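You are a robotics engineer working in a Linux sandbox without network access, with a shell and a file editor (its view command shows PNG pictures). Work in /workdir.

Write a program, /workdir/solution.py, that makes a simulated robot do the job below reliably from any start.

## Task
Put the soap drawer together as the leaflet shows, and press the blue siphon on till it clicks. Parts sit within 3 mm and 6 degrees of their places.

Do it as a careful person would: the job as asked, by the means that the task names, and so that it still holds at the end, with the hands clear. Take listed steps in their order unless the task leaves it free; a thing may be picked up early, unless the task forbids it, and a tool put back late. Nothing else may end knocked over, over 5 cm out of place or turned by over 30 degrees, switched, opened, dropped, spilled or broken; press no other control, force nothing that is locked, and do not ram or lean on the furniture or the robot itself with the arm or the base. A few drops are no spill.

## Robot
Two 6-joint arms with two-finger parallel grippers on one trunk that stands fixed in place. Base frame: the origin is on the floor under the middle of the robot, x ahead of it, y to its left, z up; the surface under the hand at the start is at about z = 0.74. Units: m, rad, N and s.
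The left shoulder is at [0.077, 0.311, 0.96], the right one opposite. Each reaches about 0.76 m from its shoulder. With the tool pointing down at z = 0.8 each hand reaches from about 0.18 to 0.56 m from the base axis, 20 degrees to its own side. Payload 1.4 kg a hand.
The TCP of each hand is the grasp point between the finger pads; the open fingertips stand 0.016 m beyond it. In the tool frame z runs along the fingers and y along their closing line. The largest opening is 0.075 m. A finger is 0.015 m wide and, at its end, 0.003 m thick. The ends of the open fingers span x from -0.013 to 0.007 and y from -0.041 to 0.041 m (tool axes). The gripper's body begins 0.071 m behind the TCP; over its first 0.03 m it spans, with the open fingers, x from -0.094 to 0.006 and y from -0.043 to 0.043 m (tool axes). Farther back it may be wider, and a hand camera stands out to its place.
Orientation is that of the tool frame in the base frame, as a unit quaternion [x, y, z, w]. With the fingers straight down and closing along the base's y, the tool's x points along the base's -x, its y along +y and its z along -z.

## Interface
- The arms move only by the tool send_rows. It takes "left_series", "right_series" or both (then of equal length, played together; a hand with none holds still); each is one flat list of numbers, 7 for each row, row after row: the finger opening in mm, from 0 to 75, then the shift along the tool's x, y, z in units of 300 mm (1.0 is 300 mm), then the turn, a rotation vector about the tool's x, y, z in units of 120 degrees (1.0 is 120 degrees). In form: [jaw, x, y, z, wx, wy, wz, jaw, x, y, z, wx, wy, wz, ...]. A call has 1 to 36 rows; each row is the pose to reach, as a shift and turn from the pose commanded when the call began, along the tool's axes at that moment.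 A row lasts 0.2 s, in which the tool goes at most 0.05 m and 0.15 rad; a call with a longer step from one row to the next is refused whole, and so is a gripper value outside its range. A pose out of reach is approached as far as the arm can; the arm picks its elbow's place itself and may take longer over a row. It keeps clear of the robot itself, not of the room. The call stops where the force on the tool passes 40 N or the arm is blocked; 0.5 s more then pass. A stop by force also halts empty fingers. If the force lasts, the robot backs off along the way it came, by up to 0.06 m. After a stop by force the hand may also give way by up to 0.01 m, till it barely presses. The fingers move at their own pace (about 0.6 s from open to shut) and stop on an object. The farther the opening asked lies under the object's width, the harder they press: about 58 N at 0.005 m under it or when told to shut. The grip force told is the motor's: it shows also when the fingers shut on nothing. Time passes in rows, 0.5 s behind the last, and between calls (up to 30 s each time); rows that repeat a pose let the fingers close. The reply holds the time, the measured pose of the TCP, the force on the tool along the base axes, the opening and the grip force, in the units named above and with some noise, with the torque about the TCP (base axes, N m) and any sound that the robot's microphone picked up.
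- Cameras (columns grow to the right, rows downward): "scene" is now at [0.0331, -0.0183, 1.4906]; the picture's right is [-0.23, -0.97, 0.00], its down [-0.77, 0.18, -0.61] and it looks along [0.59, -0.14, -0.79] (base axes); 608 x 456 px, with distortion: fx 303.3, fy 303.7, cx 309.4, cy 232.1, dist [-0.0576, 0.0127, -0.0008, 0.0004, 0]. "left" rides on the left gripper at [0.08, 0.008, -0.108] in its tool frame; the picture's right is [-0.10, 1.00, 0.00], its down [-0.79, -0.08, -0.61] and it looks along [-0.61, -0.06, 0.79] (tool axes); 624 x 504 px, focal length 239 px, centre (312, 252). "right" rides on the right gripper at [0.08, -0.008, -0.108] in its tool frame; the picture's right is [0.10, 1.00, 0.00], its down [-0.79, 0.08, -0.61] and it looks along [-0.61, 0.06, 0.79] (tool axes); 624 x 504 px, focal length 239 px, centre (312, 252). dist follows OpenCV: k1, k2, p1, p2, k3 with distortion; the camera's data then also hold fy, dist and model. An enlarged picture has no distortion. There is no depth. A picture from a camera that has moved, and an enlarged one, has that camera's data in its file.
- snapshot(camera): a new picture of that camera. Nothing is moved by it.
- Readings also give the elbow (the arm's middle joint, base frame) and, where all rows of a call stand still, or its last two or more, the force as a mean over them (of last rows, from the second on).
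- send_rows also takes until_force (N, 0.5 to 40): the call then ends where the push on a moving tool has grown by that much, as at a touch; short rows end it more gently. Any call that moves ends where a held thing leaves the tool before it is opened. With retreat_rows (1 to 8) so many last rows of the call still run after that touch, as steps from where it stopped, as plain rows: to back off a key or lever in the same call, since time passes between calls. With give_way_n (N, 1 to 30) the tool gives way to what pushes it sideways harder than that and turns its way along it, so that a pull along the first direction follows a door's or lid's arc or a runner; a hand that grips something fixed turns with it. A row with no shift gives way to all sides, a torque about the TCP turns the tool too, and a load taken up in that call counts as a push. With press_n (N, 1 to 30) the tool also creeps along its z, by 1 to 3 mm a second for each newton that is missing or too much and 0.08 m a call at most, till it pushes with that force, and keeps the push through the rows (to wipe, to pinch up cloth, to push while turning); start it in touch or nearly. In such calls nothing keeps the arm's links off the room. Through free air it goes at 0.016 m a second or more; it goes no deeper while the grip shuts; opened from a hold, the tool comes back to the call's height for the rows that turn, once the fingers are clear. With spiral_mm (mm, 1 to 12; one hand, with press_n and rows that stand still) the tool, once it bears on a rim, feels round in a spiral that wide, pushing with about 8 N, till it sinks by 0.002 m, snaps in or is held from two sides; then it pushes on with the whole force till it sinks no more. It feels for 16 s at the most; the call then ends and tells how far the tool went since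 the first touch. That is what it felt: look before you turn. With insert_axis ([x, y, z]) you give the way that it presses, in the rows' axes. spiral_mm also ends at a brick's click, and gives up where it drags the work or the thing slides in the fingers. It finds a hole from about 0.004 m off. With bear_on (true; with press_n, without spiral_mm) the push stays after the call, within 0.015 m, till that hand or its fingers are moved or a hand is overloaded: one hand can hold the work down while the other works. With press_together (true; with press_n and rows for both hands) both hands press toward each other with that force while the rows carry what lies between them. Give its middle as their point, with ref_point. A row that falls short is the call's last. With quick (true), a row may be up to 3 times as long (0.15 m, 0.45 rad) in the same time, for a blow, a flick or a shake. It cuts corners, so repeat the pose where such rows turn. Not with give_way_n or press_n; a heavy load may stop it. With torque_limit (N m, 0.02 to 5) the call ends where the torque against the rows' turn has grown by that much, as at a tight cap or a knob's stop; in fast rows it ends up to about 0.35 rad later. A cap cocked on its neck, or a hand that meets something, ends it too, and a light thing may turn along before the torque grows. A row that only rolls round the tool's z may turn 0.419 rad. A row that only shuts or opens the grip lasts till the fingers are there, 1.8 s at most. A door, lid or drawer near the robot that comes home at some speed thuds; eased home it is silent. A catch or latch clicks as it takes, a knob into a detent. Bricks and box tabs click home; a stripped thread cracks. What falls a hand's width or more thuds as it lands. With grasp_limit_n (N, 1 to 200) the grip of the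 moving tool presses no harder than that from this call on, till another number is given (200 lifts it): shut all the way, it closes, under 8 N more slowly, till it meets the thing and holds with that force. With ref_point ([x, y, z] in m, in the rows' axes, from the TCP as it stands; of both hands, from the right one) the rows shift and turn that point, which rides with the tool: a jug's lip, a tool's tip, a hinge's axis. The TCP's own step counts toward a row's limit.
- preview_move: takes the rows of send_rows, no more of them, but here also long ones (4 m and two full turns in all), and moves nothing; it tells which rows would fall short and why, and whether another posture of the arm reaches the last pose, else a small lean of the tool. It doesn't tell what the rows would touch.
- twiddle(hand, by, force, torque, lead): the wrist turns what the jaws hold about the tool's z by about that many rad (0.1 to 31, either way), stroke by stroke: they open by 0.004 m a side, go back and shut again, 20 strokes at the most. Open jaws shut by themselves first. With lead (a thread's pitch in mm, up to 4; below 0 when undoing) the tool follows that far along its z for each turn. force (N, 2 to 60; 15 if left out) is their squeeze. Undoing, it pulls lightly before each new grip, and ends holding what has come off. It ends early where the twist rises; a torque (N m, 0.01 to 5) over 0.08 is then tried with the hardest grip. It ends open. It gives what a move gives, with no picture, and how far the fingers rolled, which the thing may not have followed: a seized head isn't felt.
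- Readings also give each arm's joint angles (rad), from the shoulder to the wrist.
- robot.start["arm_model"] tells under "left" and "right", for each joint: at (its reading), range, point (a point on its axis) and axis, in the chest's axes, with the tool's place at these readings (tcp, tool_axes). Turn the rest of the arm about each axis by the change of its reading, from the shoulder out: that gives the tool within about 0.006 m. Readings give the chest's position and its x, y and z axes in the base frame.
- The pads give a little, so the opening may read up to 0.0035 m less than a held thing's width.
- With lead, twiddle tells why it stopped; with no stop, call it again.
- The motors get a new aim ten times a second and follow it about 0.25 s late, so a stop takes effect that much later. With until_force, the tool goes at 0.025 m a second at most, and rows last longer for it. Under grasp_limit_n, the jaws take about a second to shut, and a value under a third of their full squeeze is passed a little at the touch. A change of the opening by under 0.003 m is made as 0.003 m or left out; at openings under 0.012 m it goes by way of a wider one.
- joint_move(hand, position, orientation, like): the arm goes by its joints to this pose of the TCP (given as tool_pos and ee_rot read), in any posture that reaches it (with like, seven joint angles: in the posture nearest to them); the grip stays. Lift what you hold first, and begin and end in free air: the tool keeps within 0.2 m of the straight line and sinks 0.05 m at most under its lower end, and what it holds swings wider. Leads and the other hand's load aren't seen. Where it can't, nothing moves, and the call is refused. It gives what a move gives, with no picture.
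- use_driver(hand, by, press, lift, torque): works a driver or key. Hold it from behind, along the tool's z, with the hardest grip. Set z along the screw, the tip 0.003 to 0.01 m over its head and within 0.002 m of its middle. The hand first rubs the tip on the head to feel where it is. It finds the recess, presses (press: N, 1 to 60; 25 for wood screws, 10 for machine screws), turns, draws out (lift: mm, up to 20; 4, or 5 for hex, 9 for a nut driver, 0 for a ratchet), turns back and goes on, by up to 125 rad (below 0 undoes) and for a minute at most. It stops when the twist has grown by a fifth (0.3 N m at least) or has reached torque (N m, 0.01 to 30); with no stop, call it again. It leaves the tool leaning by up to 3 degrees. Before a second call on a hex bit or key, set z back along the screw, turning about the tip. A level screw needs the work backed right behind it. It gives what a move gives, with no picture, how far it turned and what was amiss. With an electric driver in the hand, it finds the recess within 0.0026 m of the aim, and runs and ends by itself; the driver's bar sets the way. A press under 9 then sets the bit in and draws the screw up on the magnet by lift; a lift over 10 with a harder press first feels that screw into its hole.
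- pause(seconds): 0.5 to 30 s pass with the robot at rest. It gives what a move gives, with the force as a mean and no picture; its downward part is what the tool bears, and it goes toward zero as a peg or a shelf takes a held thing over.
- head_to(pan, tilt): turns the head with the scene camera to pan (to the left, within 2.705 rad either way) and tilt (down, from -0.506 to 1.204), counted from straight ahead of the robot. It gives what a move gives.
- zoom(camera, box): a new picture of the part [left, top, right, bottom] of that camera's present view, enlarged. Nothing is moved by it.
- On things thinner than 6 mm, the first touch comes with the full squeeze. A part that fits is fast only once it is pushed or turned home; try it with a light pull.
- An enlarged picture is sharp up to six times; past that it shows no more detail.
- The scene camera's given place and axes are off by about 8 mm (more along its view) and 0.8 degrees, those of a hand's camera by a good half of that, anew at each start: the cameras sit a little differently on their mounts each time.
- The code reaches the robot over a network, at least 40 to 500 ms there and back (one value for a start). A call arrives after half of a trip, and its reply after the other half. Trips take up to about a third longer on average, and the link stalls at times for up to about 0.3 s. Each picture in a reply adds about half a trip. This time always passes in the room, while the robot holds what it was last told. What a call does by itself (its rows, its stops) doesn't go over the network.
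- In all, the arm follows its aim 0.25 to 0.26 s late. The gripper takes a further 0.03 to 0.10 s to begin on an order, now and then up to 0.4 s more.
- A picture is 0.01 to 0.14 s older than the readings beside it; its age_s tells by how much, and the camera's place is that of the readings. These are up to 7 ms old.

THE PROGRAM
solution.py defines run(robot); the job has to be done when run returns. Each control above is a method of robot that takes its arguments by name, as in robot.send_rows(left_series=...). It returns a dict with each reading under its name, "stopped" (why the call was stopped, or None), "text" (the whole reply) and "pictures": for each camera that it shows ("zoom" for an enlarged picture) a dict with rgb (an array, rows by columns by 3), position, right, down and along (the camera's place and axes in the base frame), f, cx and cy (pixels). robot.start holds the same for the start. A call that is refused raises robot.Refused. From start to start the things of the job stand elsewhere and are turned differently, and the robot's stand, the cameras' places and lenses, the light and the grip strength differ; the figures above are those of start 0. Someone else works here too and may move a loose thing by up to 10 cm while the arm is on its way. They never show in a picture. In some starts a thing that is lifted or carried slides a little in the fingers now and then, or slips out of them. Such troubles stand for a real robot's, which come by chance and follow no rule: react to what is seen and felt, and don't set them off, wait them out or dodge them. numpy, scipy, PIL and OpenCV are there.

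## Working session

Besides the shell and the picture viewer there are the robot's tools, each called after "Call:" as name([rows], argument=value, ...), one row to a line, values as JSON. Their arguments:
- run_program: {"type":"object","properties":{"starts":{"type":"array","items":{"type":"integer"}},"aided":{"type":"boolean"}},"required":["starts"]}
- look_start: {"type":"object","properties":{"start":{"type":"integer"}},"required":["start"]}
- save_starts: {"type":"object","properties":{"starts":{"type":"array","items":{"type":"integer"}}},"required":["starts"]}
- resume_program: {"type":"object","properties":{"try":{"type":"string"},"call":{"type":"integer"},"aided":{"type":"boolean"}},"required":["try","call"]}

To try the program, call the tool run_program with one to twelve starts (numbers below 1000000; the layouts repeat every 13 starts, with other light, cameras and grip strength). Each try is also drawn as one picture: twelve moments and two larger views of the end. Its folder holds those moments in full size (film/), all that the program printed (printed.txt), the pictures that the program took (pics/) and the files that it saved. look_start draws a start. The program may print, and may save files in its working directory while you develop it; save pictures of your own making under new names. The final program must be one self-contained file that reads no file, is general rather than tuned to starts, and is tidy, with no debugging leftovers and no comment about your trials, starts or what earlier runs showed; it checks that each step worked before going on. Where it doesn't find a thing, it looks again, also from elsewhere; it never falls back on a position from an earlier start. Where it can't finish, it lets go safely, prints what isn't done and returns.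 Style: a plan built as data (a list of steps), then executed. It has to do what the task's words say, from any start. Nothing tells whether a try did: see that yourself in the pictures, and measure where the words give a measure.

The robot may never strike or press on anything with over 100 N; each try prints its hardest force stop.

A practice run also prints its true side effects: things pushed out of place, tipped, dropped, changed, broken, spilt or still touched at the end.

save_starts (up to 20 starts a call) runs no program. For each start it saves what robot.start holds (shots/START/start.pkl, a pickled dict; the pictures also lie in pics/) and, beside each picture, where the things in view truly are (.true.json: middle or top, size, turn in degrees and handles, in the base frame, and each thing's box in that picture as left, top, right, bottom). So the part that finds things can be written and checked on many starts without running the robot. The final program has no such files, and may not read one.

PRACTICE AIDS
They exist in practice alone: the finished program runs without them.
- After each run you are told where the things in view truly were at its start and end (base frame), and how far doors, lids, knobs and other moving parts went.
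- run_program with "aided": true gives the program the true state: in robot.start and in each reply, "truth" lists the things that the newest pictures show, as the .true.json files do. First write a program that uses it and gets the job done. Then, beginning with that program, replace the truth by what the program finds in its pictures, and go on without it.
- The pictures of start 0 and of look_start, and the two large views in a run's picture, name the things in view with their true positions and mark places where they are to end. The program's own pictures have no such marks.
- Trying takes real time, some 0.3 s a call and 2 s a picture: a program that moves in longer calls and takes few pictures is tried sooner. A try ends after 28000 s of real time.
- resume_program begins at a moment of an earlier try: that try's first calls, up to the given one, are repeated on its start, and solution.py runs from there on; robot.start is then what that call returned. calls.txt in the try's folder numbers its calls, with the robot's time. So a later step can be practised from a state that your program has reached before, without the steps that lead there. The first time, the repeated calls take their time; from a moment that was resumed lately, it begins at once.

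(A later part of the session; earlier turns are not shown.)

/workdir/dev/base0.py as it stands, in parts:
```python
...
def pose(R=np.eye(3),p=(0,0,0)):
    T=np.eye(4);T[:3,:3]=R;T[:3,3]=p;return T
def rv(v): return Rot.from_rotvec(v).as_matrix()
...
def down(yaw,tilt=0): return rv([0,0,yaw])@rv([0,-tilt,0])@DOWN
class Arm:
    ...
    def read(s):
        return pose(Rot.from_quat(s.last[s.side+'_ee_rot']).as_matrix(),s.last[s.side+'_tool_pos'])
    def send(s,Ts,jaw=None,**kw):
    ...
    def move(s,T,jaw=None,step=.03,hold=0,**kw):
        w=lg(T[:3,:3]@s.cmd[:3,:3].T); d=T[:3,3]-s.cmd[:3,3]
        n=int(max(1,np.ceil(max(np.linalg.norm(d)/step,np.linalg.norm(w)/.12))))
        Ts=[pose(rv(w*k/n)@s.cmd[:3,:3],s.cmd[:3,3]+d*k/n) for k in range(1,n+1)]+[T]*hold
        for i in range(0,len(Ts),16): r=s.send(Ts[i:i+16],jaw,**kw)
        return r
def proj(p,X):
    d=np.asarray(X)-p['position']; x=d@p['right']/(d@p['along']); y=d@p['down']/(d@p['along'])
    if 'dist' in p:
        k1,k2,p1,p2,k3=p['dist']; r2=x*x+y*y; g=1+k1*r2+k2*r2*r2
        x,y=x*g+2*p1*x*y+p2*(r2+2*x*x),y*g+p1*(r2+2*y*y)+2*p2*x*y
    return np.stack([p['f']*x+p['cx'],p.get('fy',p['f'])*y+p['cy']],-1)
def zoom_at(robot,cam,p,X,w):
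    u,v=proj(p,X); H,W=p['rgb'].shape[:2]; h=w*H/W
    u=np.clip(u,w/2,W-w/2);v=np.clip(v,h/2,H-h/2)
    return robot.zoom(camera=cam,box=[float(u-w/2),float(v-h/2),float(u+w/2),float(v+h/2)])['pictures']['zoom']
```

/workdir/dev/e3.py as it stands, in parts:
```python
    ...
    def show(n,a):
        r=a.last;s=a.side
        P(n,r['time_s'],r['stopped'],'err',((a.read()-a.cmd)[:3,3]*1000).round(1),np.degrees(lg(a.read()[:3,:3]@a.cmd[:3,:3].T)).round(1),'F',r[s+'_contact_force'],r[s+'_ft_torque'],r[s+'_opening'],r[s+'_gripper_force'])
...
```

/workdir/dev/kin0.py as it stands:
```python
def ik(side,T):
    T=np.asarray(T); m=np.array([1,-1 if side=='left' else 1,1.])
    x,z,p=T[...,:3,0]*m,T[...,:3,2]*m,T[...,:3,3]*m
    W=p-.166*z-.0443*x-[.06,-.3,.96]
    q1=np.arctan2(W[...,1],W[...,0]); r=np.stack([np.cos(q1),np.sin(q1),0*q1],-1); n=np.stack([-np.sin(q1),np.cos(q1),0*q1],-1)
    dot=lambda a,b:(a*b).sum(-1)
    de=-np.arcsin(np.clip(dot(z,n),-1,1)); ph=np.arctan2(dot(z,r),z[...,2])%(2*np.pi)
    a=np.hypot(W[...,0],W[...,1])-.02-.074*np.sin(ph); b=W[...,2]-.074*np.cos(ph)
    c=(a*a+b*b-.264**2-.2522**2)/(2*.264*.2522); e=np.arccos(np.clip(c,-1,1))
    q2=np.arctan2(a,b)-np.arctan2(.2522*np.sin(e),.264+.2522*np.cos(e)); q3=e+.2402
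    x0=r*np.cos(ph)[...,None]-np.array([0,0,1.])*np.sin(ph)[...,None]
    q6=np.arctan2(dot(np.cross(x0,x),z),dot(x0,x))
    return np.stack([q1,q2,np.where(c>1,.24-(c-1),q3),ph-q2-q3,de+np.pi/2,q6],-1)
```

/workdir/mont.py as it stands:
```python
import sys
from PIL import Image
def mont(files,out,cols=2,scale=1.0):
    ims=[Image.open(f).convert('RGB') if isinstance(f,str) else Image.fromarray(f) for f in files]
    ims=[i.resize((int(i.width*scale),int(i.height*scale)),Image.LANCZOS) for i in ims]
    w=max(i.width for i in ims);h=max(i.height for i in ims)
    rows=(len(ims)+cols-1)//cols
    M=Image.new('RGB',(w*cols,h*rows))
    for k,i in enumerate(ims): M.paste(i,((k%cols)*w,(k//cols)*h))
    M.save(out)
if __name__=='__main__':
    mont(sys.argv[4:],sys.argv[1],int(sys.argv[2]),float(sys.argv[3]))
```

```bash
cd /workdir/dev; cat >> kin0.py <<'E'
LO=np.array([-2.4,-1.4,.55,-1.45,.15,-1.95]);HI=np.array([2.4,2.0,2.9,1.45,3.0,1.95])
def fk(side,q):
    q1,q2,q3,q4,q5,q6=q; A=rv([0,0,q1]); u=lambda a:A@[np.sin(a),0,np.cos(a)]; ph=q2+q3+q4
    W=np.array([.06,-.3,.96])+A@[.02,0,0]+.264*u(q2)+.2522*u(q2+q3-.2402)+.074*u(ph)
    R=A@rv([0,ph,0])@rv([q5-np.pi/2,0,0])@rv([0,0,q6])
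    T=pose(R,W+R@[.0443,0,.166]); M=np.diag([1,-1 if side=='left' else 1,1,1.])
    return M@T@M
def ok(side,T):
    q=ik(side,T); return ((q>LO)&(q<HI)).all(-1)
def jmove(a,T,jaw=None,bump=0):
    q0,q1=ik(a.side,a.cmd),ik(a.side,T); n=int(np.ceil(max(np.abs(q1-q0).sum()/.11,np.linalg.norm(T[:3,3]-a.cmd[:3,3])/.03,1)))+(6 if bump else 0)
    Ts=[fk(a.side,q0+(q1-q0)*k/n-np.array([0,bump,0,0,0,0])*np.sin(np.pi*k/n)) for k in range(1,n+1)]+[T]*2
    for i in range(0,len(Ts),14): a.send(Ts[i:i+14],jaw)
E
cat > e4.py <<'E'
def run(robot):
    A={s:Arm(robot,s) for s in('left','right')}
    park={s:pose(down(sg*.6),[.22,sg*.5,1.0]) for s,sg in(('left',1),('right',-1))}
    for s in A: jmove(A[s],park[s])
    robot.head_to(pan=0,tilt=.98)
    r=robot.snapshot(camera='scene'); sc=r['pictures']['scene']; TT={t['name']:t for t in r['truth']}
    T={n:np.array(t['centre']) for n,t in TT.items()}; T['slotted block']=(T['liquid gauge']+T['drawer divider'])/2-[0,0,.01]
    out=dict(truth=TT,scene=sc,zoom={},views=[],fing=[],grip=[])
    for n,w in(('soap drawer tray',135),('slotted block',100),('softener cover',100),('drawer front',100),('siphon',60)):
        out['zoom'][n]=zoom_at(robot,'scene',sc,T[n],w)
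    out['zoom']['leaflet']=zoom_at(robot,'scene',sc,[.85,0,.85],200)
    rng=np.random.default_rng(int(T['siphon'][0]*1e4))
    for s,a in A.items():
        for jaw in(75,40,12,0):
            a.move(a.cmd,jaw=jaw,hold=3)
            out['fing'].append(dict(side=s,jaw=a.last[s+'_opening'],read=a.read(),pic=robot.snapshot(camera=s)['pictures'][s],
               zoom=robot.zoom(camera=s,box=[222,180,402,325])['pictures']['zoom']))
        a.move(a.cmd,jaw=75,hold=3)
        jobs=['soap drawer tray']*9+(['drawer front']*3+['softener cover']*2 if s=='left' else ['slotted block']*3)+['siphon']*2
        for n in jobs:
            for _ in range(3000):
                Rt=rv([*rng.normal(size=2)*.35,0])@down(rng.uniform(-np.pi,np.pi)); an=rng.uniform(0.05,.45)
                d=rng.uniform(.2,.27) if 'tray' in n else rng.uniform(.18,.23)
                P=pose(Rt,T[n]-Rt@(np.array([.08,0,-.108])+d*np.array([-np.sin(an),0,np.cos(an)])))
                if ok(s,P) and P[2,3]>.86 and Rt[2,2]<-.8 and P[0,3]<.62: break
            else: continue
            jmove(a,P,bump=.15)
            pic=robot.snapshot(camera=s)['pictures'][s]
            z=zoom_at(robot,s,pic,T[n],{'soap drawer tray':330,'siphon':130}.get(n,240))
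            out['views'].append(dict(name=n,side=s,pic=pic,zoom=z,read=a.read(),q=np.delete(a.last[s+'_joint angles'],2),cmd=a.cmd.copy()))
        for yaw,tl in((0,0),(1.57,0),(1.57,.5)):
            sg=1 if s=='left' else -1
            jmove(a,pose(down(-sg*yaw,0)@rv([tl*sg,0,0]),[.36,sg*.1,.95]),bump=.15)
            out['grip'].append(dict(side=s,read=a.read(),zoom=zoom_at(robot,'scene',sc,a.read()[:3,3]+[0,0,.09],220)))
        jmove(a,park[s])
    pickle.dump(out,open('data.pkl','wb'))
E
cat base0.py kin0.py > /tmp/t.py; cat >> /tmp/t.py <<'E'
for s in('left','right'):
    q=np.array([.3,.5,1.4,.6,1.2,-.8]); print(ik(s,fk(s,q))-q)
E
python3 /tmp/t.py; cat base0.py kin0.py e4.py > ../solution.py
```

```text
[-0.  0.  0. -0.  0. -0.]
[-0.  0.  0. -0.  0. -0.]
```

Call:
run_program(starts=[0,3,6,9], aided=true)

```text
start 0: the program ran to its end; ended at 332 s after 201 calls; force stops 0; side effects: none; picture: runs/006_start0/film.png
truly, at the start (base frame, m): soap drawer tray middle [0.547, 0.024, 0.767], turned 6.0 degrees; liquid gauge middle [0.497, -0.138, 0.785], turned -105.0 degrees; drawer divider middle [0.482, -0.197, 0.785], turned -105.0 degrees; softener cover middle [0.56, 0.213, 0.752], turned -48.0 degrees; drawer front middle [0.448, 0.189, 0.779], turned 1.0 degrees; siphon middle [0.371, -0.315, 0.749], turned 98.0 degrees; slotted block middle [0.49, -0.166, 0.753], turned -105.0 degrees
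truly, at the end (base frame, m): soap drawer tray middle [0.547, 0.024, 0.767], turned 6.0 degrees; liquid gauge middle [0.497, -0.138, 0.785], turned -105.0 degrees; drawer divider middle [0.482, -0.197, 0.785], turned -105.0 degrees; softener cover middle [0.56, 0.213, 0.752], turned -48.0 degrees; drawer front middle [0.448, 0.189, 0.779], turned 1.0 degrees; siphon middle [0.371, -0.315, 0.749], turned 98.0 degrees

start 3: the program ran to its end; ended at 427 s after 212 calls; force stops 0; side effects: none; picture: runs/006_start3/film.png
truly, at the start (base frame, m): soap drawer tray middle [0.388, -0.025, 0.767], turned 2.0 degrees; liquid gauge middle [0.558, -0.199, 0.785], turned -56.0 degrees; drawer divider middle [0.591, -0.249, 0.785], turned -56.0 degrees; softener cover middle [0.477, 0.161, 0.752], turned -1.0 degrees; drawer front middle [0.53, 0.313, 0.779], turned 64.0 degrees; siphon middle [0.494, -0.344, 0.749], turned -136.0 degrees
truly, at the end (base frame, m): soap drawer tray middle [0.388, -0.025, 0.767], turned 2.0 degrees; liquid gauge middle [0.558, -0.199, 0.785], turned -56.0 degrees; drawer divider middle [0.591, -0.249, 0.785], turned -56.0 degrees; softener cover middle [0.477, 0.161, 0.752], turned -1.0 degrees; drawer front middle [0.53, 0.313, 0.779], turned 64.0 degrees; siphon middle [0.494, -0.344, 0.749], turned -136.0 degrees

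start 6: the program ran to its end; ended at 368 s after 211 calls; force stops 0; side effects: none; picture: runs/006_start6/film.png
truly, at the start (base frame, m): soap drawer tray middle [0.458, -0.087, 0.767], turned 164.0 degrees; liquid gauge middle [0.457, -0.29, 0.785], turned -83.0 degrees; drawer divider middle [0.464, -0.35, 0.785], turned -83.0 degrees; softener cover middle [0.449, 0.218, 0.752], turned 112.0 degrees; drawer front middle [0.6, 0.121, 0.779], turned -152.0 degrees; siphon middle [0.613, -0.34, 0.749], turned -45.0 degrees; slotted block middle [0.46, -0.319, 0.753], turned -83.0 degrees
truly, at the end (base frame, m): soap drawer tray middle [0.458, -0.087, 0.767], turned 164.0 degrees; liquid gauge middle [0.457, -0.29, 0.785], turned -83.0 degrees; drawer divider middle [0.464, -0.35, 0.785], turned -83.0 degrees; softener cover middle [0.449, 0.218, 0.752], turned 112.0 degrees; drawer front middle [0.6, 0.121, 0.779], turned -152.0 degrees; siphon middle [0.613, -0.34, 0.749], turned -45.0 degrees; slotted block middle [0.46, -0.319, 0.753], turned -83.0 degrees

start 9: the program ran to its end; ended at 389 s after 201 calls; force stops 0; side effects: none; picture: runs/006_start9/film.png
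truly, at the start (base frame, m): soap drawer tray middle [0.42, -0.024, 0.767], turned -131.0 degrees; liquid gauge middle [0.447, -0.244, 0.785], turned -52.0 degrees; drawer divider middle [0.485, -0.291, 0.785], turned -52.0 degrees; softener cover middle [0.422, 0.175, 0.752], turned 174.0 degrees; drawer front middle [0.631, 0.287, 0.779], turned 94.0 degrees; siphon middle [0.681, -0.123, 0.749], turned 157.0 degrees; slotted block middle [0.465, -0.266, 0.753], turned -52.0 degrees
truly, at the end (base frame, m): soap drawer tray middle [0.42, -0.024, 0.767], turned -131.0 degrees; liquid gauge middle [0.447, -0.244, 0.785], turned -52.0 degrees; drawer divider middle [0.485, -0.291, 0.785], turned -52.0 degrees; softener cover middle [0.422, 0.175, 0.752], turned 174.0 degrees; drawer front middle [0.631, 0.287, 0.779], turned 94.0 degrees; siphon middle [0.681, -0.123, 0.749], turned 157.0 degrees; slotted block middle [0.465, -0.266, 0.753], turned -52.0 degrees
```

```bash
cd /workdir; python3 - <<'E'
import pickle,sys,numpy as np,cv2
sys.path.insert(0,'dev')
from base0 import *
from mont import mont
D=pickle.load(open('runs/006_start0/data.pkl','rb'))
ims=[]
for g in D['grip'][3:]:
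    im=np.clip((g['zoom']['rgb']/255.)**.6*255,0,255).astype(np.uint8).copy(); T=g['read']
    for x,y,z,c in [(0,0,0,(255,0,0)),(.08,-.008,-.108,(0,255,0))]+[(x,y,z,(255,255,0)) for x in(-.094,.006) for y in(-.043,.043) for z in(-.071,-.101)]+[(-.044,0,-.166,(0,255,255)),(-.044,0,-.24,(0,255,255))]:
        u=proj(g['zoom'],(T@[x,y,z,1])[:3]); cv2.circle(im,tuple(int(a) for a in u),3,c,-1)
    ims.append(im)
F=D['fing']
ims+=[np.clip((F[i][k]['rgb']/255.)**.7*255,0,255).astype(np.uint8) for i,k in((4,'zoom'),(6,'pic'),(6,'zoom'))]
mont(ims,'/tmp/a.png',3,1)
E
```

```text
(no output)
```

View /tmp/a.png

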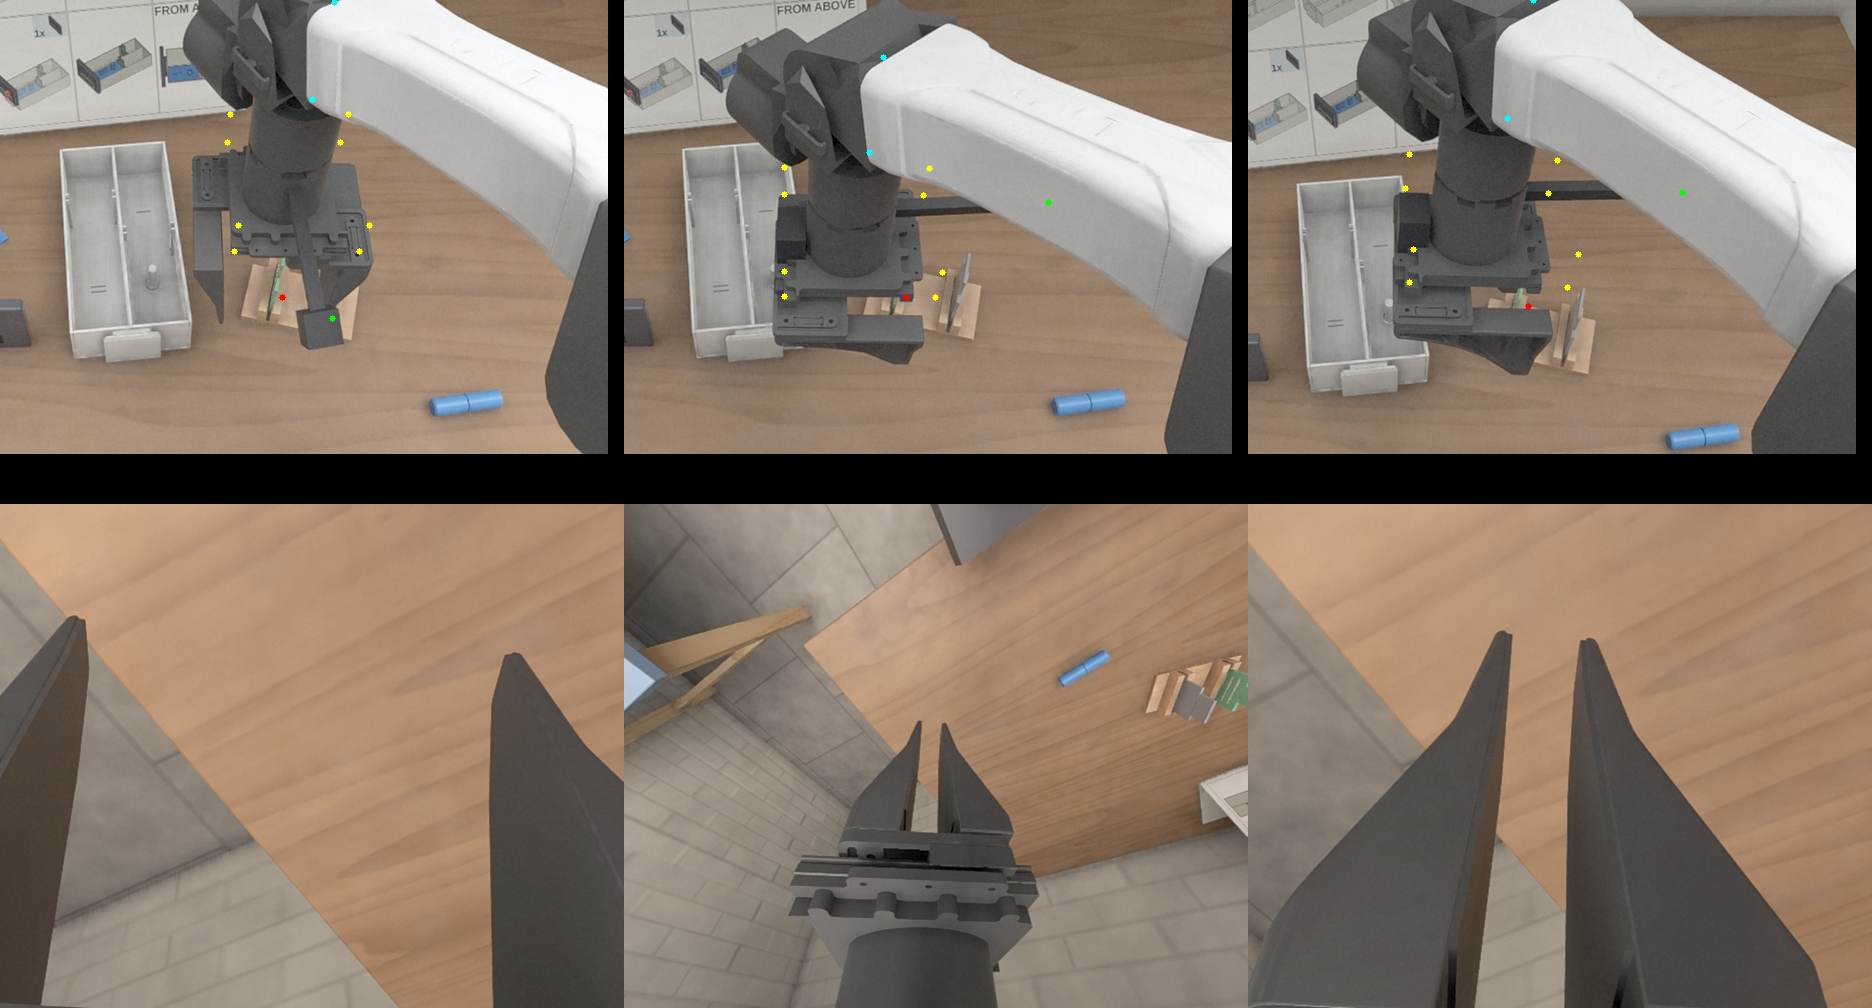

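```bash
cd /workdir/dev; cat > p1_geometry.py <<'E'
"""Puts the soap drawer together: gauge, divider, siphon, cover, front.

Every part is a small solid model that is fitted to the edges in the camera
pictures. The fits steer the hands, since the arms' own readings are only
good to a centimetre. A search over grips and resting places finds a way for
each part to its seat, moving the tray first where a seat is out of reach.
"""
import itertools

import cv2
import numpy as np
from scipy.spatial import ConvexHull
from scipy.spatial.transform import Rotation

MM = 0.001
DEG = np.pi / 180
UP = np.array([0.0, 0.0, 1.0])
inv = np.linalg.inv
norm = np.linalg.norm


class Trouble(Exception):
    """A step did not go as planned."""


# ---------------------------------------------------------------- poses

def turn(vector):
    return Rotation.from_rotvec(vector).as_matrix()


def turn_of(matrix):
    return Rotation.from_matrix(matrix).as_rotvec()


def pose(rotation=np.eye(3), position=(0, 0, 0)):
    T = np.eye(4)
    T[:3, :3], T[:3, 3] = rotation, position
    return T


def shift(x=0.0, y=0.0, z=0.0):
    return pose(position=(x, y, z))


def spin(x=0.0, y=0.0, z=0.0):
    return pose(turn([x, y, z]))


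def nudged(T, delta):
    """T shifted by delta[:3] and turned about its own origin by delta[3:], in the outer axes."""
    return pose(turn(delta[3:]) @ T[:3, :3], T[:3, 3] + delta[:3])


def gap(T, goal):
    """The nudge that takes T to goal."""
    return np.r_[goal[:3, 3] - T[:3, 3], turn_of(goal[:3, :3] @ T[:3, :3].T)]


def place(T, points):
    return np.asarray(points) @ T[:3, :3].T + T[:3, 3]


def unit(v):
    return v / (norm(v, axis=-1, keepdims=True) + 1e-12)


def dot(a, b):
    return (a * b).sum(-1)


# ---------------------------------------------------------------- solid models

class Shape:
    """A union of coloured convex solids, each given by its corner points in mm."""

    def __init__(self, solids, crease=35 * DEG):
        planes, colours, edges, corners, self.first = [], [], [], [], []
        for points, colour in solids:
            points = np.asarray(points, float) * MM
            hull = ConvexHull(points)
            faces, face_of = np.unique(hull.equations.round(7), axis=0, return_inverse=True)
            face_of = face_of.ravel()
            self.first.append(sum(map(len, planes)))
            planes.append(faces)
            colours.append(colour)
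            corners.append(points[hull.vertices])
            for i, k in np.ndindex(*hull.neighbors.shape):
                j = hull.neighbors[i, k]
                if i < j and face_of[i] != face_of[j]:
                    a, b = points[np.delete(hull.simplices[i], k)]
                    edges.append([a, b, hull.equations[i, :3], hull.equations[j, :3]])
        self.planes = np.vstack(planes).astype(np.float32)
        self.solid_of = np.repeat(np.arange(len(planes)), [len(p) for p in planes])
        self.colours = np.array(colours, float)
        self.edges = np.array(edges)
        self.sharp = dot(self.edges[:, 2], self.edges[:, 3]) < np.cos(crease)
        self.corners = np.vstack(corners)
        self.low, self.high = self.corners.min(0), self.corners.max(0)
        self.middle = (self.low + self.high) / 2
        self.radius = norm(self.corners - self.middle, axis=1).max()

    def cast(self, origin, rays):
        """Distance, face normal and colour where unit rays from origin first meet the shape."""
        depth = np.full(len(rays), np.inf)
        normal, colour = np.zeros((2, len(rays), 3))
        near = np.flatnonzero(norm(np.cross(rays, self.middle - origin), axis=1) < self.radius)
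        if len(near):
            slope = self.planes[:, :3] @ rays[near].T.astype(np.float32) + np.float32(1e-12)
            t = -(self.planes @ np.r_[origin, 1].astype(np.float32))[:, None] / slope
            entering = np.where(slope < 0, t, -np.inf)
            enter = np.maximum.reduceat(entering, self.first)
            leave = np.minimum.reduceat(np.where(slope > 0, t, np.inf), self.first)
            enter = np.where((enter < leave) & (enter > 0), enter, np.inf)
            solid = enter.argmin(0)
            face = np.where(self.solid_of[:, None] == solid, entering, -np.inf).argmax(0)
            depth[near], normal[near], colour[near] = enter.min(0), self.planes[face, :3], self.colours[solid]
        return depth, normal, colour

    def distance(self, points):
        """How far points lie outside the shape (a lower bound; below zero inside)."""
        outside = self.planes[:, :3] @ points.T + self.planes[:, 3:]
        return np.maximum.reduceat(outside, self.first).min(0)

    def outline(self, eye):
        """End points of the edges that show from eye as an outline or a crease."""
        a, _, n1, n2 = self.edges.transpose(1, 0, 2)
        one, other = dot(eye - a, n1) > 0, dot(eye - a, n2) > 0
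        shown = (one != other) | (one & other & self.sharp)
        return self.edges[shown, 0], self.edges[shown, 1]

    def points(self, spacing):
        """Points spread along all edges."""
        rows = [np.linspace(a, b, int(norm(b - a) / spacing) + 2) for a, b in self.edges[:, :2]]
        points = np.vstack(rows)
        return points[np.unique((points / (0.5 * spacing)).round(), axis=0, return_index=True)[1]]


def box(x, y, z):
    return np.array(list(itertools.product(x, y, z)), float)


def rounded(x, y, z, r, steps=2):
    """A box whose edges are rounded with radius r."""
    ways = unit(box(*[np.arange(steps)] * 3)[1:])
    middle, half = np.mean([x, y, z], 1), np.ptp([x, y, z], axis=1) / 2
    return np.vstack([middle + sign * (half - r + r * ways) for sign in box(*[(-1, 1)] * 3)])


def barrel(x, y, rings, sides=24):
    """An upright round solid from rings of (radius, height)."""
    a = np.arange(sides) * 2 * np.pi / sides
    return np.vstack([np.c_[x + r * np.cos(a), y + r * np.sin(a), np.full(sides, z)] for r, z in rings])

E
cat > p3_vision.py <<'E'

# ---------------------------------------------------------------- fitting models to pictures

class Frame:
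    """A pose in the room, or in its parent's axes, and the shape that stands there."""

    def __init__(self, name, shape=None, local=None, parent=None):
        self.name, self.shape, self.local, self.parent = name, shape, local, parent

    @property
    def T(self):
        return self.local if self.parent is None else self.parent.T @ self.local

    def rides_on(self, other):
        return self is other or (self.parent is not None and self.parent.rides_on(other))

    def attach(self, parent):
        self.local = self.T if parent is None else inv(parent.T) @ self.T
        self.parent = parent


class View:
    """An undistorted picture taken by a camera frame."""

    def __init__(self, picture, camera):
        self.camera, self.rgb = camera, picture["rgb"]
        self.f, self.centre = picture["f"], np.array([picture["cx"], picture["cy"]]) - 0.5
        self.size = np.array(self.rgb.shape[1::-1])
        if "dist" in picture:
            seen = np.array([[self.f, 0, self.centre[0]], [0, picture["fy"], self.centre[1]], [0, 0, 1]])
            plain = seen.copy()
            plain[1, 1] = self.f
            self.rgb = cv2.undistort(self.rgb, seen, np.array(picture["dist"], float), None, plain)
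        self.smooth = cv2.GaussianBlur(self.rgb.astype(np.float32), (0, 0), 0.7)

    def pixels(self, points):
        local = place(inv(self.camera.T), points)
        return self.f * local[..., :2] / np.maximum(local[..., 2:], 0.01) + self.centre

    def rays(self, pixels):
        local = np.concatenate([(pixels - self.centre) / self.f, np.ones_like(pixels[..., :1])], -1)
        return unit(local) @ self.camera.T[:3, :3].T

    def on_level(self, pixels, height):
        """The points at this height that the pixels show."""
        eye, rays = self.camera.T[:3, 3], self.rays(np.asarray(pixels, float))
        return eye + rays * (height - eye[2]) / np.minimum(rays[..., 2:], -0.05)

    def inside(self, pixels, margin=0):
        return ((pixels > margin) & (pixels < self.size - 1 - margin)).all(-1)

    def read(self, pixels):
        grid = pixels.reshape(len(pixels), -1, 2).astype(np.float32)
        values = cv2.remap(self.smooth, grid, None, cv2.INTER_LINEAR, borderMode=cv2.BORDER_REPLICATE)
        return values.reshape(pixels.shape[:-1] + (3,))


# Differences of hue count for more than differences of brightness, which shadows also make.
HUE_WEIGHT = 2.5 * np.eye(3) - 1.5 * np.full((3, 3), 1 / 3)


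def render(view, pixels, bodies):
    """Depth, expected colour and index of the body (-1: the table) at some pixels."""
    eye, rays = view.camera.T[:3, 3], view.rays(pixels)
    depth, which = np.full(len(rays), np.inf), np.full(len(rays), -1)
    colour = np.tile(np.array(WOOD, float), (len(rays), 1))
    for index, body in enumerate(bodies):
        T = body.T
        d, normal, paint = body.shape.cast(place(inv(T), eye), rays @ T[:3, :3])
        nearer = d < depth
        light = 0.66 + 0.34 * (normal[nearer] @ T[2, :3])[:, None]
        depth[nearer], which[nearer], colour[nearer] = d[nearer], index, paint[nearer] * light
    return depth, colour, which


class Probe:
    """The visible edges of one body in one view, and the picture's steps in colour across them."""

    def __init__(self, view, body, bodies, reach, count=320):
        self.view, self.body = view, body
        eye, T = view.camera.T[:3, 3], body.T
        a, b = (place(T, ends) for ends in body.shape.outline(place(inv(T), eye)))
        length = np.minimum(norm(view.pixels(b) - view.pixels(a), axis=1), 1500)
        total = np.r_[0, np.cumsum(length)]
        marks = np.arange(1, total[-1], max(4, total[-1] / (4 * count)))
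        edge = np.searchsorted(total, marks) - 1
        points = a[edge] + (b - a)[edge] * ((marks - total[edge]) / length[edge])[:, None]
        pixels = view.pixels(points)
        along = unit(view.pixels(points + 1e-4 * unit(b - a)[edge]) - pixels)
        keep = view.inside(pixels, 4)
        points, pixels, along = points[keep], pixels[keep], along[keep]
        across = along[:, ::-1] * [-1, 1]

        far = norm(points - eye, axis=1)
        aside = np.maximum(0.5, 0.3 * MM * view.f / far)[:, None]
        (d1, c1, w1), (d2, c2, w2) = (render(view, pixels + s * aside * across, bodies) for s in (-1, 1))
        step = (c2 - c1) @ HUE_WEIGHT / (c1 + c2).mean(1, keepdims=True) * 2
        own = bodies.index(body)
        keep = ((w1 == own) & (abs(d1 - far) < 3 * MM)) | ((w2 == own) & (abs(d2 - far) < 3 * MM))
        keep &= (np.minimum(d1, d2) > far - 3 * MM) & (norm(step, axis=1) > 0.15)
        keep = np.flatnonzero(keep)
        keep = keep[np.linspace(0, len(keep) - 1, min(count, len(keep))).astype(int)]
        self.points, self.pixels, self.across = points[keep], pixels[keep], across[keep]
        self.noise = np.hypot(0.5, 0.2 * MM * view.f / far[keep])
        self.offsets, self.strength = np.zeros((2, len(keep), 4))
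        if len(keep):
            self.search(along[keep], step[keep], reach)

    def search(self, along, step, reach):
        """Finds the four best steps of the expected kind on each point's line across the edge."""
        ks = np.arange(-reach - 2, reach + 3)
        line = self.pixels[:, None] + ks[:, None] * self.across[:, None]
        colour = sum(self.view.read(line + t * along[:, None]) for t in (-2, 0, 2)) / 3
        level = cv2.blur(colour.mean(2), (5, 1))[:, 1:-1] + 12
        rise = (colour[:, 2:] - colour[:, :-2]) @ HUE_WEIGHT / level[..., None]
        response = dot(rise, unit(step)[:, None])
        before, at, after = response[:, :-2], response[:, 1:-1], response[:, 2:]
        alike = np.clip(at / (norm(rise[:, 1:-1], axis=2) + 1e-6), 0, 1)
        enough = 0.05 + 0.14 * np.minimum(norm(step, axis=1, keepdims=True), 2)
        strength = at ** 2 / (at ** 2 + enough ** 2) * np.minimum(1, 1.3 * alike)
        strength *= (at > before) & (at >= after) & (at > 0.04) & self.view.inside(line[:, 2:-2], 1)
        offsets = ks[2:-2] + 0.5 * (before - after) / np.minimum(before - 2 * at + after, -1e-6)
        best = np.argsort(-strength, 1)[:, :4]
        self.strength = np.take_along_axis(strength, best, 1)
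        self.offsets = np.clip(np.take_along_axis(offsets, best, 1), -reach, reach)

    def slopes(self, frame):
        """How many pixels each point moves across its edge for a nudge of frame."""
        sign = int(self.body.rides_on(frame)) - int(self.view.camera.rides_on(frame))
        camera = self.view.camera.T
        local = place(inv(camera), self.points)
        push = np.c_[self.across, -dot(self.across, local[:, :2]) / local[:, 2]] * self.view.f / local[:, 2:]
        push = sign * push @ camera[:3, :3].T
        return np.c_[push, np.cross(self.points - frame.T[:3, 3], push)]

    def agreement(self):
        """For each point, from 0 to 1, how well the picture bears it out."""
        close = np.exp(-0.5 * (self.offsets / (2 * self.noise[:, None])) ** 2)
        return (np.minimum(1, 1.5 * self.strength) * close).max(1, initial=0)


def spread(metres, degrees):
    """Standard deviations of a pose: shifts along, then turns about, the three axes."""
    return np.r_[np.broadcast_to(metres, 3), np.broadcast_to(degrees, 3) * DEG]


def fit(sights, bodies, free, reaches=(16, 6, 4), guesses=48):
    """Moves the free frames so that the bodies' edges lie on those in the pictures.

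    sights: (view, body) pairs to compare. bodies: all that can hide them.
    free: {frame: spread, in its parent's axes}. Returns {body: (agreement, number of points)}.
    """
    rng = np.random.default_rng(0)
    frames = list(free)
    sigma = np.concatenate([free[frame] for frame in frames])
    begin = [frame.local.copy() for frame in frames]
    for reach in reaches:
        probes = [Probe(view, body, bodies, reach) for view, body in sights]
        columns = []
        for frame in frames:
            axes = np.eye(3) if frame.parent is None else frame.parent.T[:3, :3]
            columns.append(np.vstack([p.slopes(frame) for p in probes]) @ np.kron(np.eye(2), axes))
        J = np.hstack(columns) * sigma
        offsets, strength, noise = (np.concatenate([getattr(p, key) for p in probes]).astype(np.float32)
                                    for key in ("offsets", "strength", "noise"))
        if len(J) < 10:
            break
        home = np.concatenate([gap(frame.local, T) for frame, T in zip(frames, begin)]) / sigma
        tries = np.zeros((guesses if reach > 8 else 1, len(sigma)))
        tries[1:] = rng.normal(size=tries[1:].shape)
        tries *= np.minimum(1, 0.5 * reach / ((tries @ J.T).std(1) + abs((tries @ J.T).mean(1)) + 1e-6))[:, None]
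        for width in np.geomspace(0.3 * reach, 0.7, 9):
            blur = np.hypot(width, noise)
            miss = offsets - (tries @ J.T).astype(np.float32)[..., None]
            pull = strength * np.exp(-0.5 * (miss / blur[:, None]) ** 2)
            mass = pull.sum(2)
            aim = (pull * offsets).sum(2) / (mass + 1e-9)
            weight = mass / (mass + 0.3) / (4 * blur ** 2)
            stiff = (J.T * weight[:, None]) @ J + np.eye(len(sigma))
            tries = np.linalg.solve(stiff, ((weight * aim) @ J + home)[..., None])[..., 0]
        best = tries[np.argmax(pull.max(2).sum(1) - 2 * ((tries - home) ** 2).sum(1))]
        for frame, delta in zip(frames, (best * sigma).reshape(-1, 6)):
            frame.local = nudged(frame.local, delta)
    marks = {body: [] for _, body in sights}
    for view, body in sights:
        marks[body].extend(Probe(view, body, bodies, 5).agreement())
    return {body: (np.sum(m) / (len(m) + 3), len(m)) for body, m in marks.items()}

E
cat > p2_models.py <<'E'

# ---------------------------------------------------------------- the parts (mm)

WOOD, WHITE, BLUE = (150, 105, 72), (205, 202, 195), (60, 125, 195)
GREEN, GREY, DARK, PALE, BLACK = (90, 170, 120), (125, 125, 133), (85, 82, 92), (205, 155, 112), (50, 48, 46)

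PARAM = dict(L=119, W=60, H=55, t=2.5, c=1.25, fl=2.5, gx=60, dx=-7, slot=2.2, rib=2.5, out=4, ribh=48, flare=2, ribtop=54,
             lz=40, lo=4, px=-40, py=-30, pr=5, ph=32, neck=4, head=4, nw=20, hw=30, rh=50, rb=1,
             bw=27, bh=52, tw=15, th=74, pt=1.5,
             cl=55, cw=27, ct=2, hx=22, hr=11, f0=-40, f1=-10, fw=3, fh=24,
             ft=7, fW=72, fH=78, fr=2.5, fb=8, fo=37, fi=21, fz0=2, fz1=58, sr=9, sl=68, sg=34,
             kl=58, kw=34, kh=8, kx=30, kg=2.5, kr=8, kH=26)


def tray_shape(P=PARAM):
    globals().update({'_' + k: v for k, v in P.items()})
    solids = [box((-_L, _L), (-_W, _W), (0, _fl))]
    solids += [rounded((-_L, _L), y, (0.5, _H), 0.9) for y in ((-_W, _t - _W), (-_c, _c), (_W - _t, _W))]
    solids += [rounded(x, (_t - _W, _W - _t), (0.5, _H), 0.9) for x in ((-_L, _t - _L), (_L - _t, _L))]
    for x, sign in ((_gx, 1), (_dx, -1)):
        for y, side in itertools.product(((_c, _c + _out), (_W - _t - _out, _W - _t)), (-1, 1)):
            y, rib = sign * np.array(y), x + side * np.array([_slot, _slot + _rib])
            solids.append(box(rib, y, (_fl, _ribh)))
            solids.append(np.vstack([box(rib, y, [_ribh]), box(rib + side * _flare, y, [_ribtop])]))
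    solids += [box((_t - _L, _dx - _slot - _rib), y, (_lz - 3, _lz)) for y in ((-_c - _lo, -_c), (_t - _W, _t + _lo - _W))]
    solids.append(barrel(_px, _py, [(_pr, _fl), (_pr, _ph - 1), (_pr - 1, _ph)], 16))
    solids.append(box((-_L - _neck, -_L), (-_nw, _nw), (_rb, _rh)))
    x = (-_L - _neck - _head, -_L - _neck)
    solids.append(np.vstack([box(x, (-_hw, _hw), (_rb, _rh - 3)), box(x, (3 - _hw, _hw - 3), [_rh])]))
    return Shape([(s, WHITE) for s in solids], crease=60 * DEG)


def plate_shape(colour, P=PARAM):
    globals().update({'_' + k: v for k, v in P.items()})
    return Shape([(box((-_pt, _pt), (-_bw, _bw), (0, _bh)), colour), (box((-_pt, _pt), (-_tw, _tw), (_bh, _th)), colour)])


def cover_shape(P=PARAM):
    globals().update({'_' + k: v for k, v in P.items()})
    a = np.arange(17) * np.pi / 8
    ring = np.c_[np.cos(a), np.sin(a)]
    square = ring / abs(ring).max(1, keepdims=True) * _cw
    solids = [box((-_cl, _hx - _cw), (-_cw, _cw), (0, _ct)), box((_hx + _cw, _cl), (-_cw, _cw), (0, _ct))]
    for k in range(16):
        flat = np.vstack([_hr * ring[k:k + 2], square[k:k + 2]]) + [_hx, 0]
        solids.append([(x, y, z) for x, y in flat for z in (0, _ct)])
    solids.append(rounded((_f0, _f1), (-_fw, _fw), (0.1, _fh), 1))
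    return Shape([(s, BLUE) for s in solids], crease=60 * DEG)


def front_shape(P=PARAM):
    globals().update({'_' + k: v for k, v in P.items()})
    solids = [rounded((-_ft, _ft), (-_fW, _fW), (0, _fH), _fr)]
    solids += [box((_ft, _ft + _fb), y, (_fz0, _fz1)) for y in ((-_fo, -_fi), (_fi, _fo))]
    solids.append(box((_ft, _ft + _fb), (-_fi, _fi), (_fz1 - 4, _fz1)))
    return Shape([(s, DARK) for s in solids], crease=60 * DEG)


def siphon_shape(P=PARAM):
    globals().update({'_' + k: v for k, v in P.items()})
    return Shape([(barrel(0, 0, [(_sr, 0), (_sr, _sl - 1), (_sr - 1, _sl)], 32), BLUE)], crease=60 * DEG)


def block_shape(P=PARAM):
    globals().update({'_' + k: v for k, v in P.items()})
    solids = [box((-_kl, _kl), (-_kw, _kw), (0, _kh))]
    solids += [box(x + s * np.array([_kg, _kg + _kr]), (-_kw, _kw), (_kh, _kH)) for x in (-_kx, _kx) for s in (-1, 1)]
    return Shape([(s, PALE) for s in solids])


def finger_solids(opening, grow=0.0):
    solids = []
    for sign in (-1, 1):
        def cut(x0, x1, thick, z):
            return box((x0 - grow, x1 + grow), sign * (opening / 2 + np.array([-0.3 * grow, thick + grow])), [z])
        solids.append(np.vstack([cut(-8, 5, 3, 16 + grow), cut(-20, 7, 6, -8)]))
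        solids.append(np.vstack([cut(-20, 7, 6, -8), cut(-92, 7, 24, -58), cut(-92, 7, 24, -75)]))
    return solids


def hand_shape(opening, grow=0.0):
    solids = finger_solids(opening, grow)
    solids.append(box((-95 - grow, 7 + grow), (-46 - grow, 46 + grow), (-101, -71 + grow)))
    solids.append(barrel(-44, 0, [(31 + grow, -101), (31 + grow, -180)], 8))
    return Shape([(s, BLACK) for s in solids])

E
cat > /workdir/dev/tools.py <<'E'
import pickle,sys,time,glob
import numpy as np,cv2
sys.path.insert(0,'/workdir')
from mont import mont
np.set_printoptions(precision=4,suppress=True,linewidth=200)
def load(*parts):
    g={}
    exec(''.join(open('/workdir/dev/'+p).read() for p in parts),g); return g
def campose(p):
    from scipy.spatial.transform import Rotation
    T=np.eye(4);T[:3,:3]=Rotation.from_matrix(np.c_[p['right'],p['down'],p['along']]).as_matrix();T[:3,3]=p['position'];return T
def overlay(g,view,sel,bodies,scale=1,gamma=.8):
    im=cv2.resize(np.clip((view.rgb/255.)**gamma*255,0,255).astype(np.uint8),None,fx=scale,fy=scale,interpolation=cv2.INTER_CUBIC)
    for b in sel:
        p=g['Probe'](view,b,bodies,5,count=1200)
        for u,a in zip(p.pixels,p.agreement()):
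            cv2.circle(im,tuple(int(round(x)) for x in ((u+.5)*scale-.5)*8),6,(0,255,0) if a>.4 else (255,0,0),-1,cv2.LINE_AA,3)
    return im
E
cd /workdir; cat > dev/t1.py <<'E'
from tools import *
g=load('p1_geometry.py','p2_models.py','p3_vision.py'); globals().update(g)
D=pickle.load(open('/workdir/runs/006_start0/data.pkl','rb'))
t=D['truth']['soap drawer tray']
tray=Frame('tray',tray_shape(),shift(*t['centre'][:2],.74)@spin(z=t['yaw']*DEG)@shift(.004))
print(len(tray.shape.planes))
ims=[]
cam=Frame('scene',None,campose(D['scene'])); v=View(D['zoom']['soap drawer tray'],cam)
t0=time.time();print(fit([(v,tray)],[tray],{cam:spread(.008,.8)},(30,12,5,4)),time.time()-t0)
ims.append(overlay(g,v,[tray],[tray]))
for w in [w for w in D['views'] if 'tray' in w['name']][::4]:
    tool=Frame('tool',hand_shape(75,3),w['read'].copy()); cam=Frame('cam',None,inv(w['read'])@campose(w['pic']),tool)
    t0=time.time()
    r=fit([(View(w['pic'],cam),tray)],[tray,tool],{tool:spread(.008,3)},(30,12,5),96)
    v=View(w['zoom'],cam)
    r2=fit([(v,tray)],[tray,tool],{tool:spread(.008,3)},(12,5,4))
    d=gap(w['read'],tool.T);print(w['side'],r[tray],r2[tray],d[:3]/MM,d[3:]/DEG,time.time()-t0)
    ims.append(overlay(g,v,[tray],[tray,tool]))
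mont(ims,'/tmp/a.png',3,1)
E
cd dev; python3 t1.py
```

```text
552
{<Frame object at 0x7f1df405cad0>: (np.float64(0.6966788450678723), 320)} 0.15635180473327637
left (np.float64(0.7707653201609551), 307) (np.float64(0.7250000985571431), 295) [ 2.5917 -0.233  -7.7969] [ 1.3753 -1.0131 -0.5   ] 0.2030622959136963
left (np.float64(0.6546137715048255), 239) (np.float64(0.6134431534049014), 243) [ 3.3227 -0.2111 -6.9098] [ 1.2941 -1.1069 -0.7053] 0.15473318099975586
left (np.float64(0.4855232217074959), 320) (np.float64(0.49872446236769497), 320) [-0.8517 -2.7484 -6.4808] [ 1.7235  0.0016 -0.8516] 0.1876986026763916
right (np.float64(0.46806051091921036), 320) (np.float64(0.5089143330125507), 320) [-1.661   0.2961  5.6038] [-1.4241  0.7836 -0.5387] 0.15535712242126465
right (np.float64(0.6237409528841348), 243) (np.float64(0.5364828721482975), 265) [ -1.9967 -11.8911  -1.2193] [-0.7844  1.675  -0.2436] 0.16861557960510254
```

View /tmp/a.png

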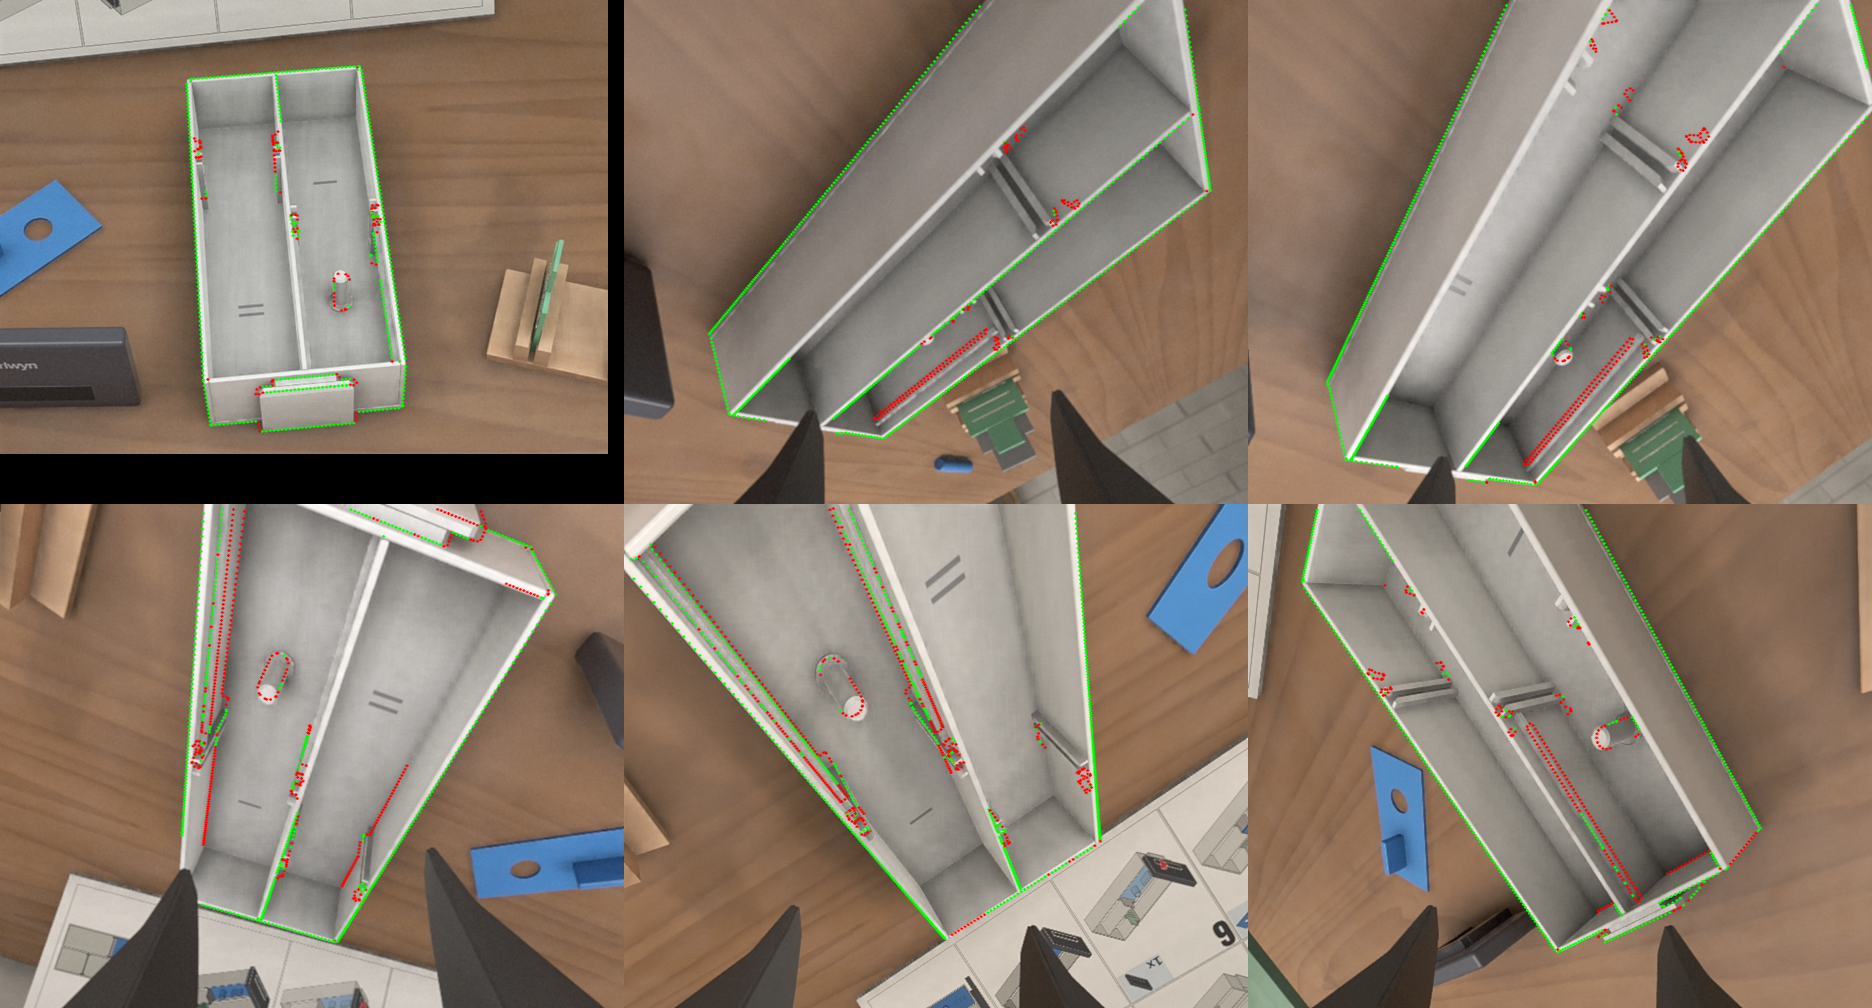

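```bash
cd /workdir/dev; cat > t2.py <<'E'
from tools import *
g=load('p1_geometry.py','p2_models.py','p3_vision.py'); globals().update(g)
def simple(P):
    L,W,H,t,c=[P[k] for k in 'L W H t c'.split()]
    s=[(box((-L,L),(-W,W),(0,2.5)),(135,133,128))]
    s+=[(rounded((-L,L),y,(0.5,H),.8),WHITE) for y in((-W,t-W),(-c,c),(W-t,W))]+[(rounded(x,(t-W,W-t),(.5,H),.8),WHITE) for x in((-L,t-L),(L-t,L))]
    s+=[(box((-L-8,-L),(-30,30),(0,50)),WHITE)]
    return Shape(s,crease=40*DEG)
P=dict(L=119,W=60,H=55,t=2.5,c=1.25)
V=[]
for st in(0,3,6,9):
    D=pickle.load(open(f'/workdir/runs/006_start{st}/data.pkl','rb'))
    t=D['truth']['soap drawer tray']
    for w in [w for w in D['views'] if 'tray' in w['name']]:
        tray=Frame('tray',simple(P),shift(*t['centre'][:2],.74)@spin(z=t['yaw']*DEG)@shift(.004))
        tool=Frame('tool',hand_shape(75,4),w['read'].copy()); cam=Frame('cam',None,inv(w['read'])@campose(w['pic']),tool)
        v0=View(w['pic'],cam);r=fit([(v0,tray)],[tray,tool],{tool:spread(.008,3)},(30,12,5),96)
        v=View(w['zoom'],cam);r2=fit([(v,tray),(v0,tray)],[tray,tool],{tool:spread(.008,3)},(12,5,4))
        V.append((st,w,v,v0,tray,tool,r2[tray][0]))
print(np.round([x[-1] for x in V],2))
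for L in(118,118.5,119,119.5,120):
    sh=simple({**P,'L':L}); sc=[]
    for st,w,v,v0,tray,tool,_ in V[::3]:
        tray.shape=sh;T0=tool.local.copy()
        sc.append(fit([(v,tray),(v0,tray)],[tray,tool],{tool:spread(.008,3)},(5,4))[tray][0]);tool.local=T0
    print(L,np.mean(sc))
pickle.dump([dict(st=st,w=w,tool=tool.T,tray=tray.T,sc=sc) for st,w,v,v0,tray,tool,sc in V],open('trayviews.pkl','wb'))
E
python3 t2.py
```

```text
[0.66 0.72 0.7  0.73 0.7  0.82 0.76 0.75 0.68 0.74 0.8  0.75 0.78 0.72 0.68 0.77 0.72 0.72 0.65 0.69 0.66 0.71 0.77 0.75 0.78 0.73 0.78 0.7  0.71 0.8  0.68 0.81 0.68 0.73 0.68 0.69 0.8  0.71 0.75
 0.78 0.77 0.82 0.74 0.8  0.75 0.8  0.77 0.82 0.79 0.76 0.8  0.75 0.78 0.86 0.76 0.87 0.85 0.83 0.73 0.86 0.8  0.72 0.75 0.86 0.83 0.83 0.88 0.87 0.75 0.84 0.88 0.77]
118 0.745013213828874
118.5 0.7543818585855796
119 0.7638264192782177
119.5 0.7692150762233716
120 0.764676305801947
```

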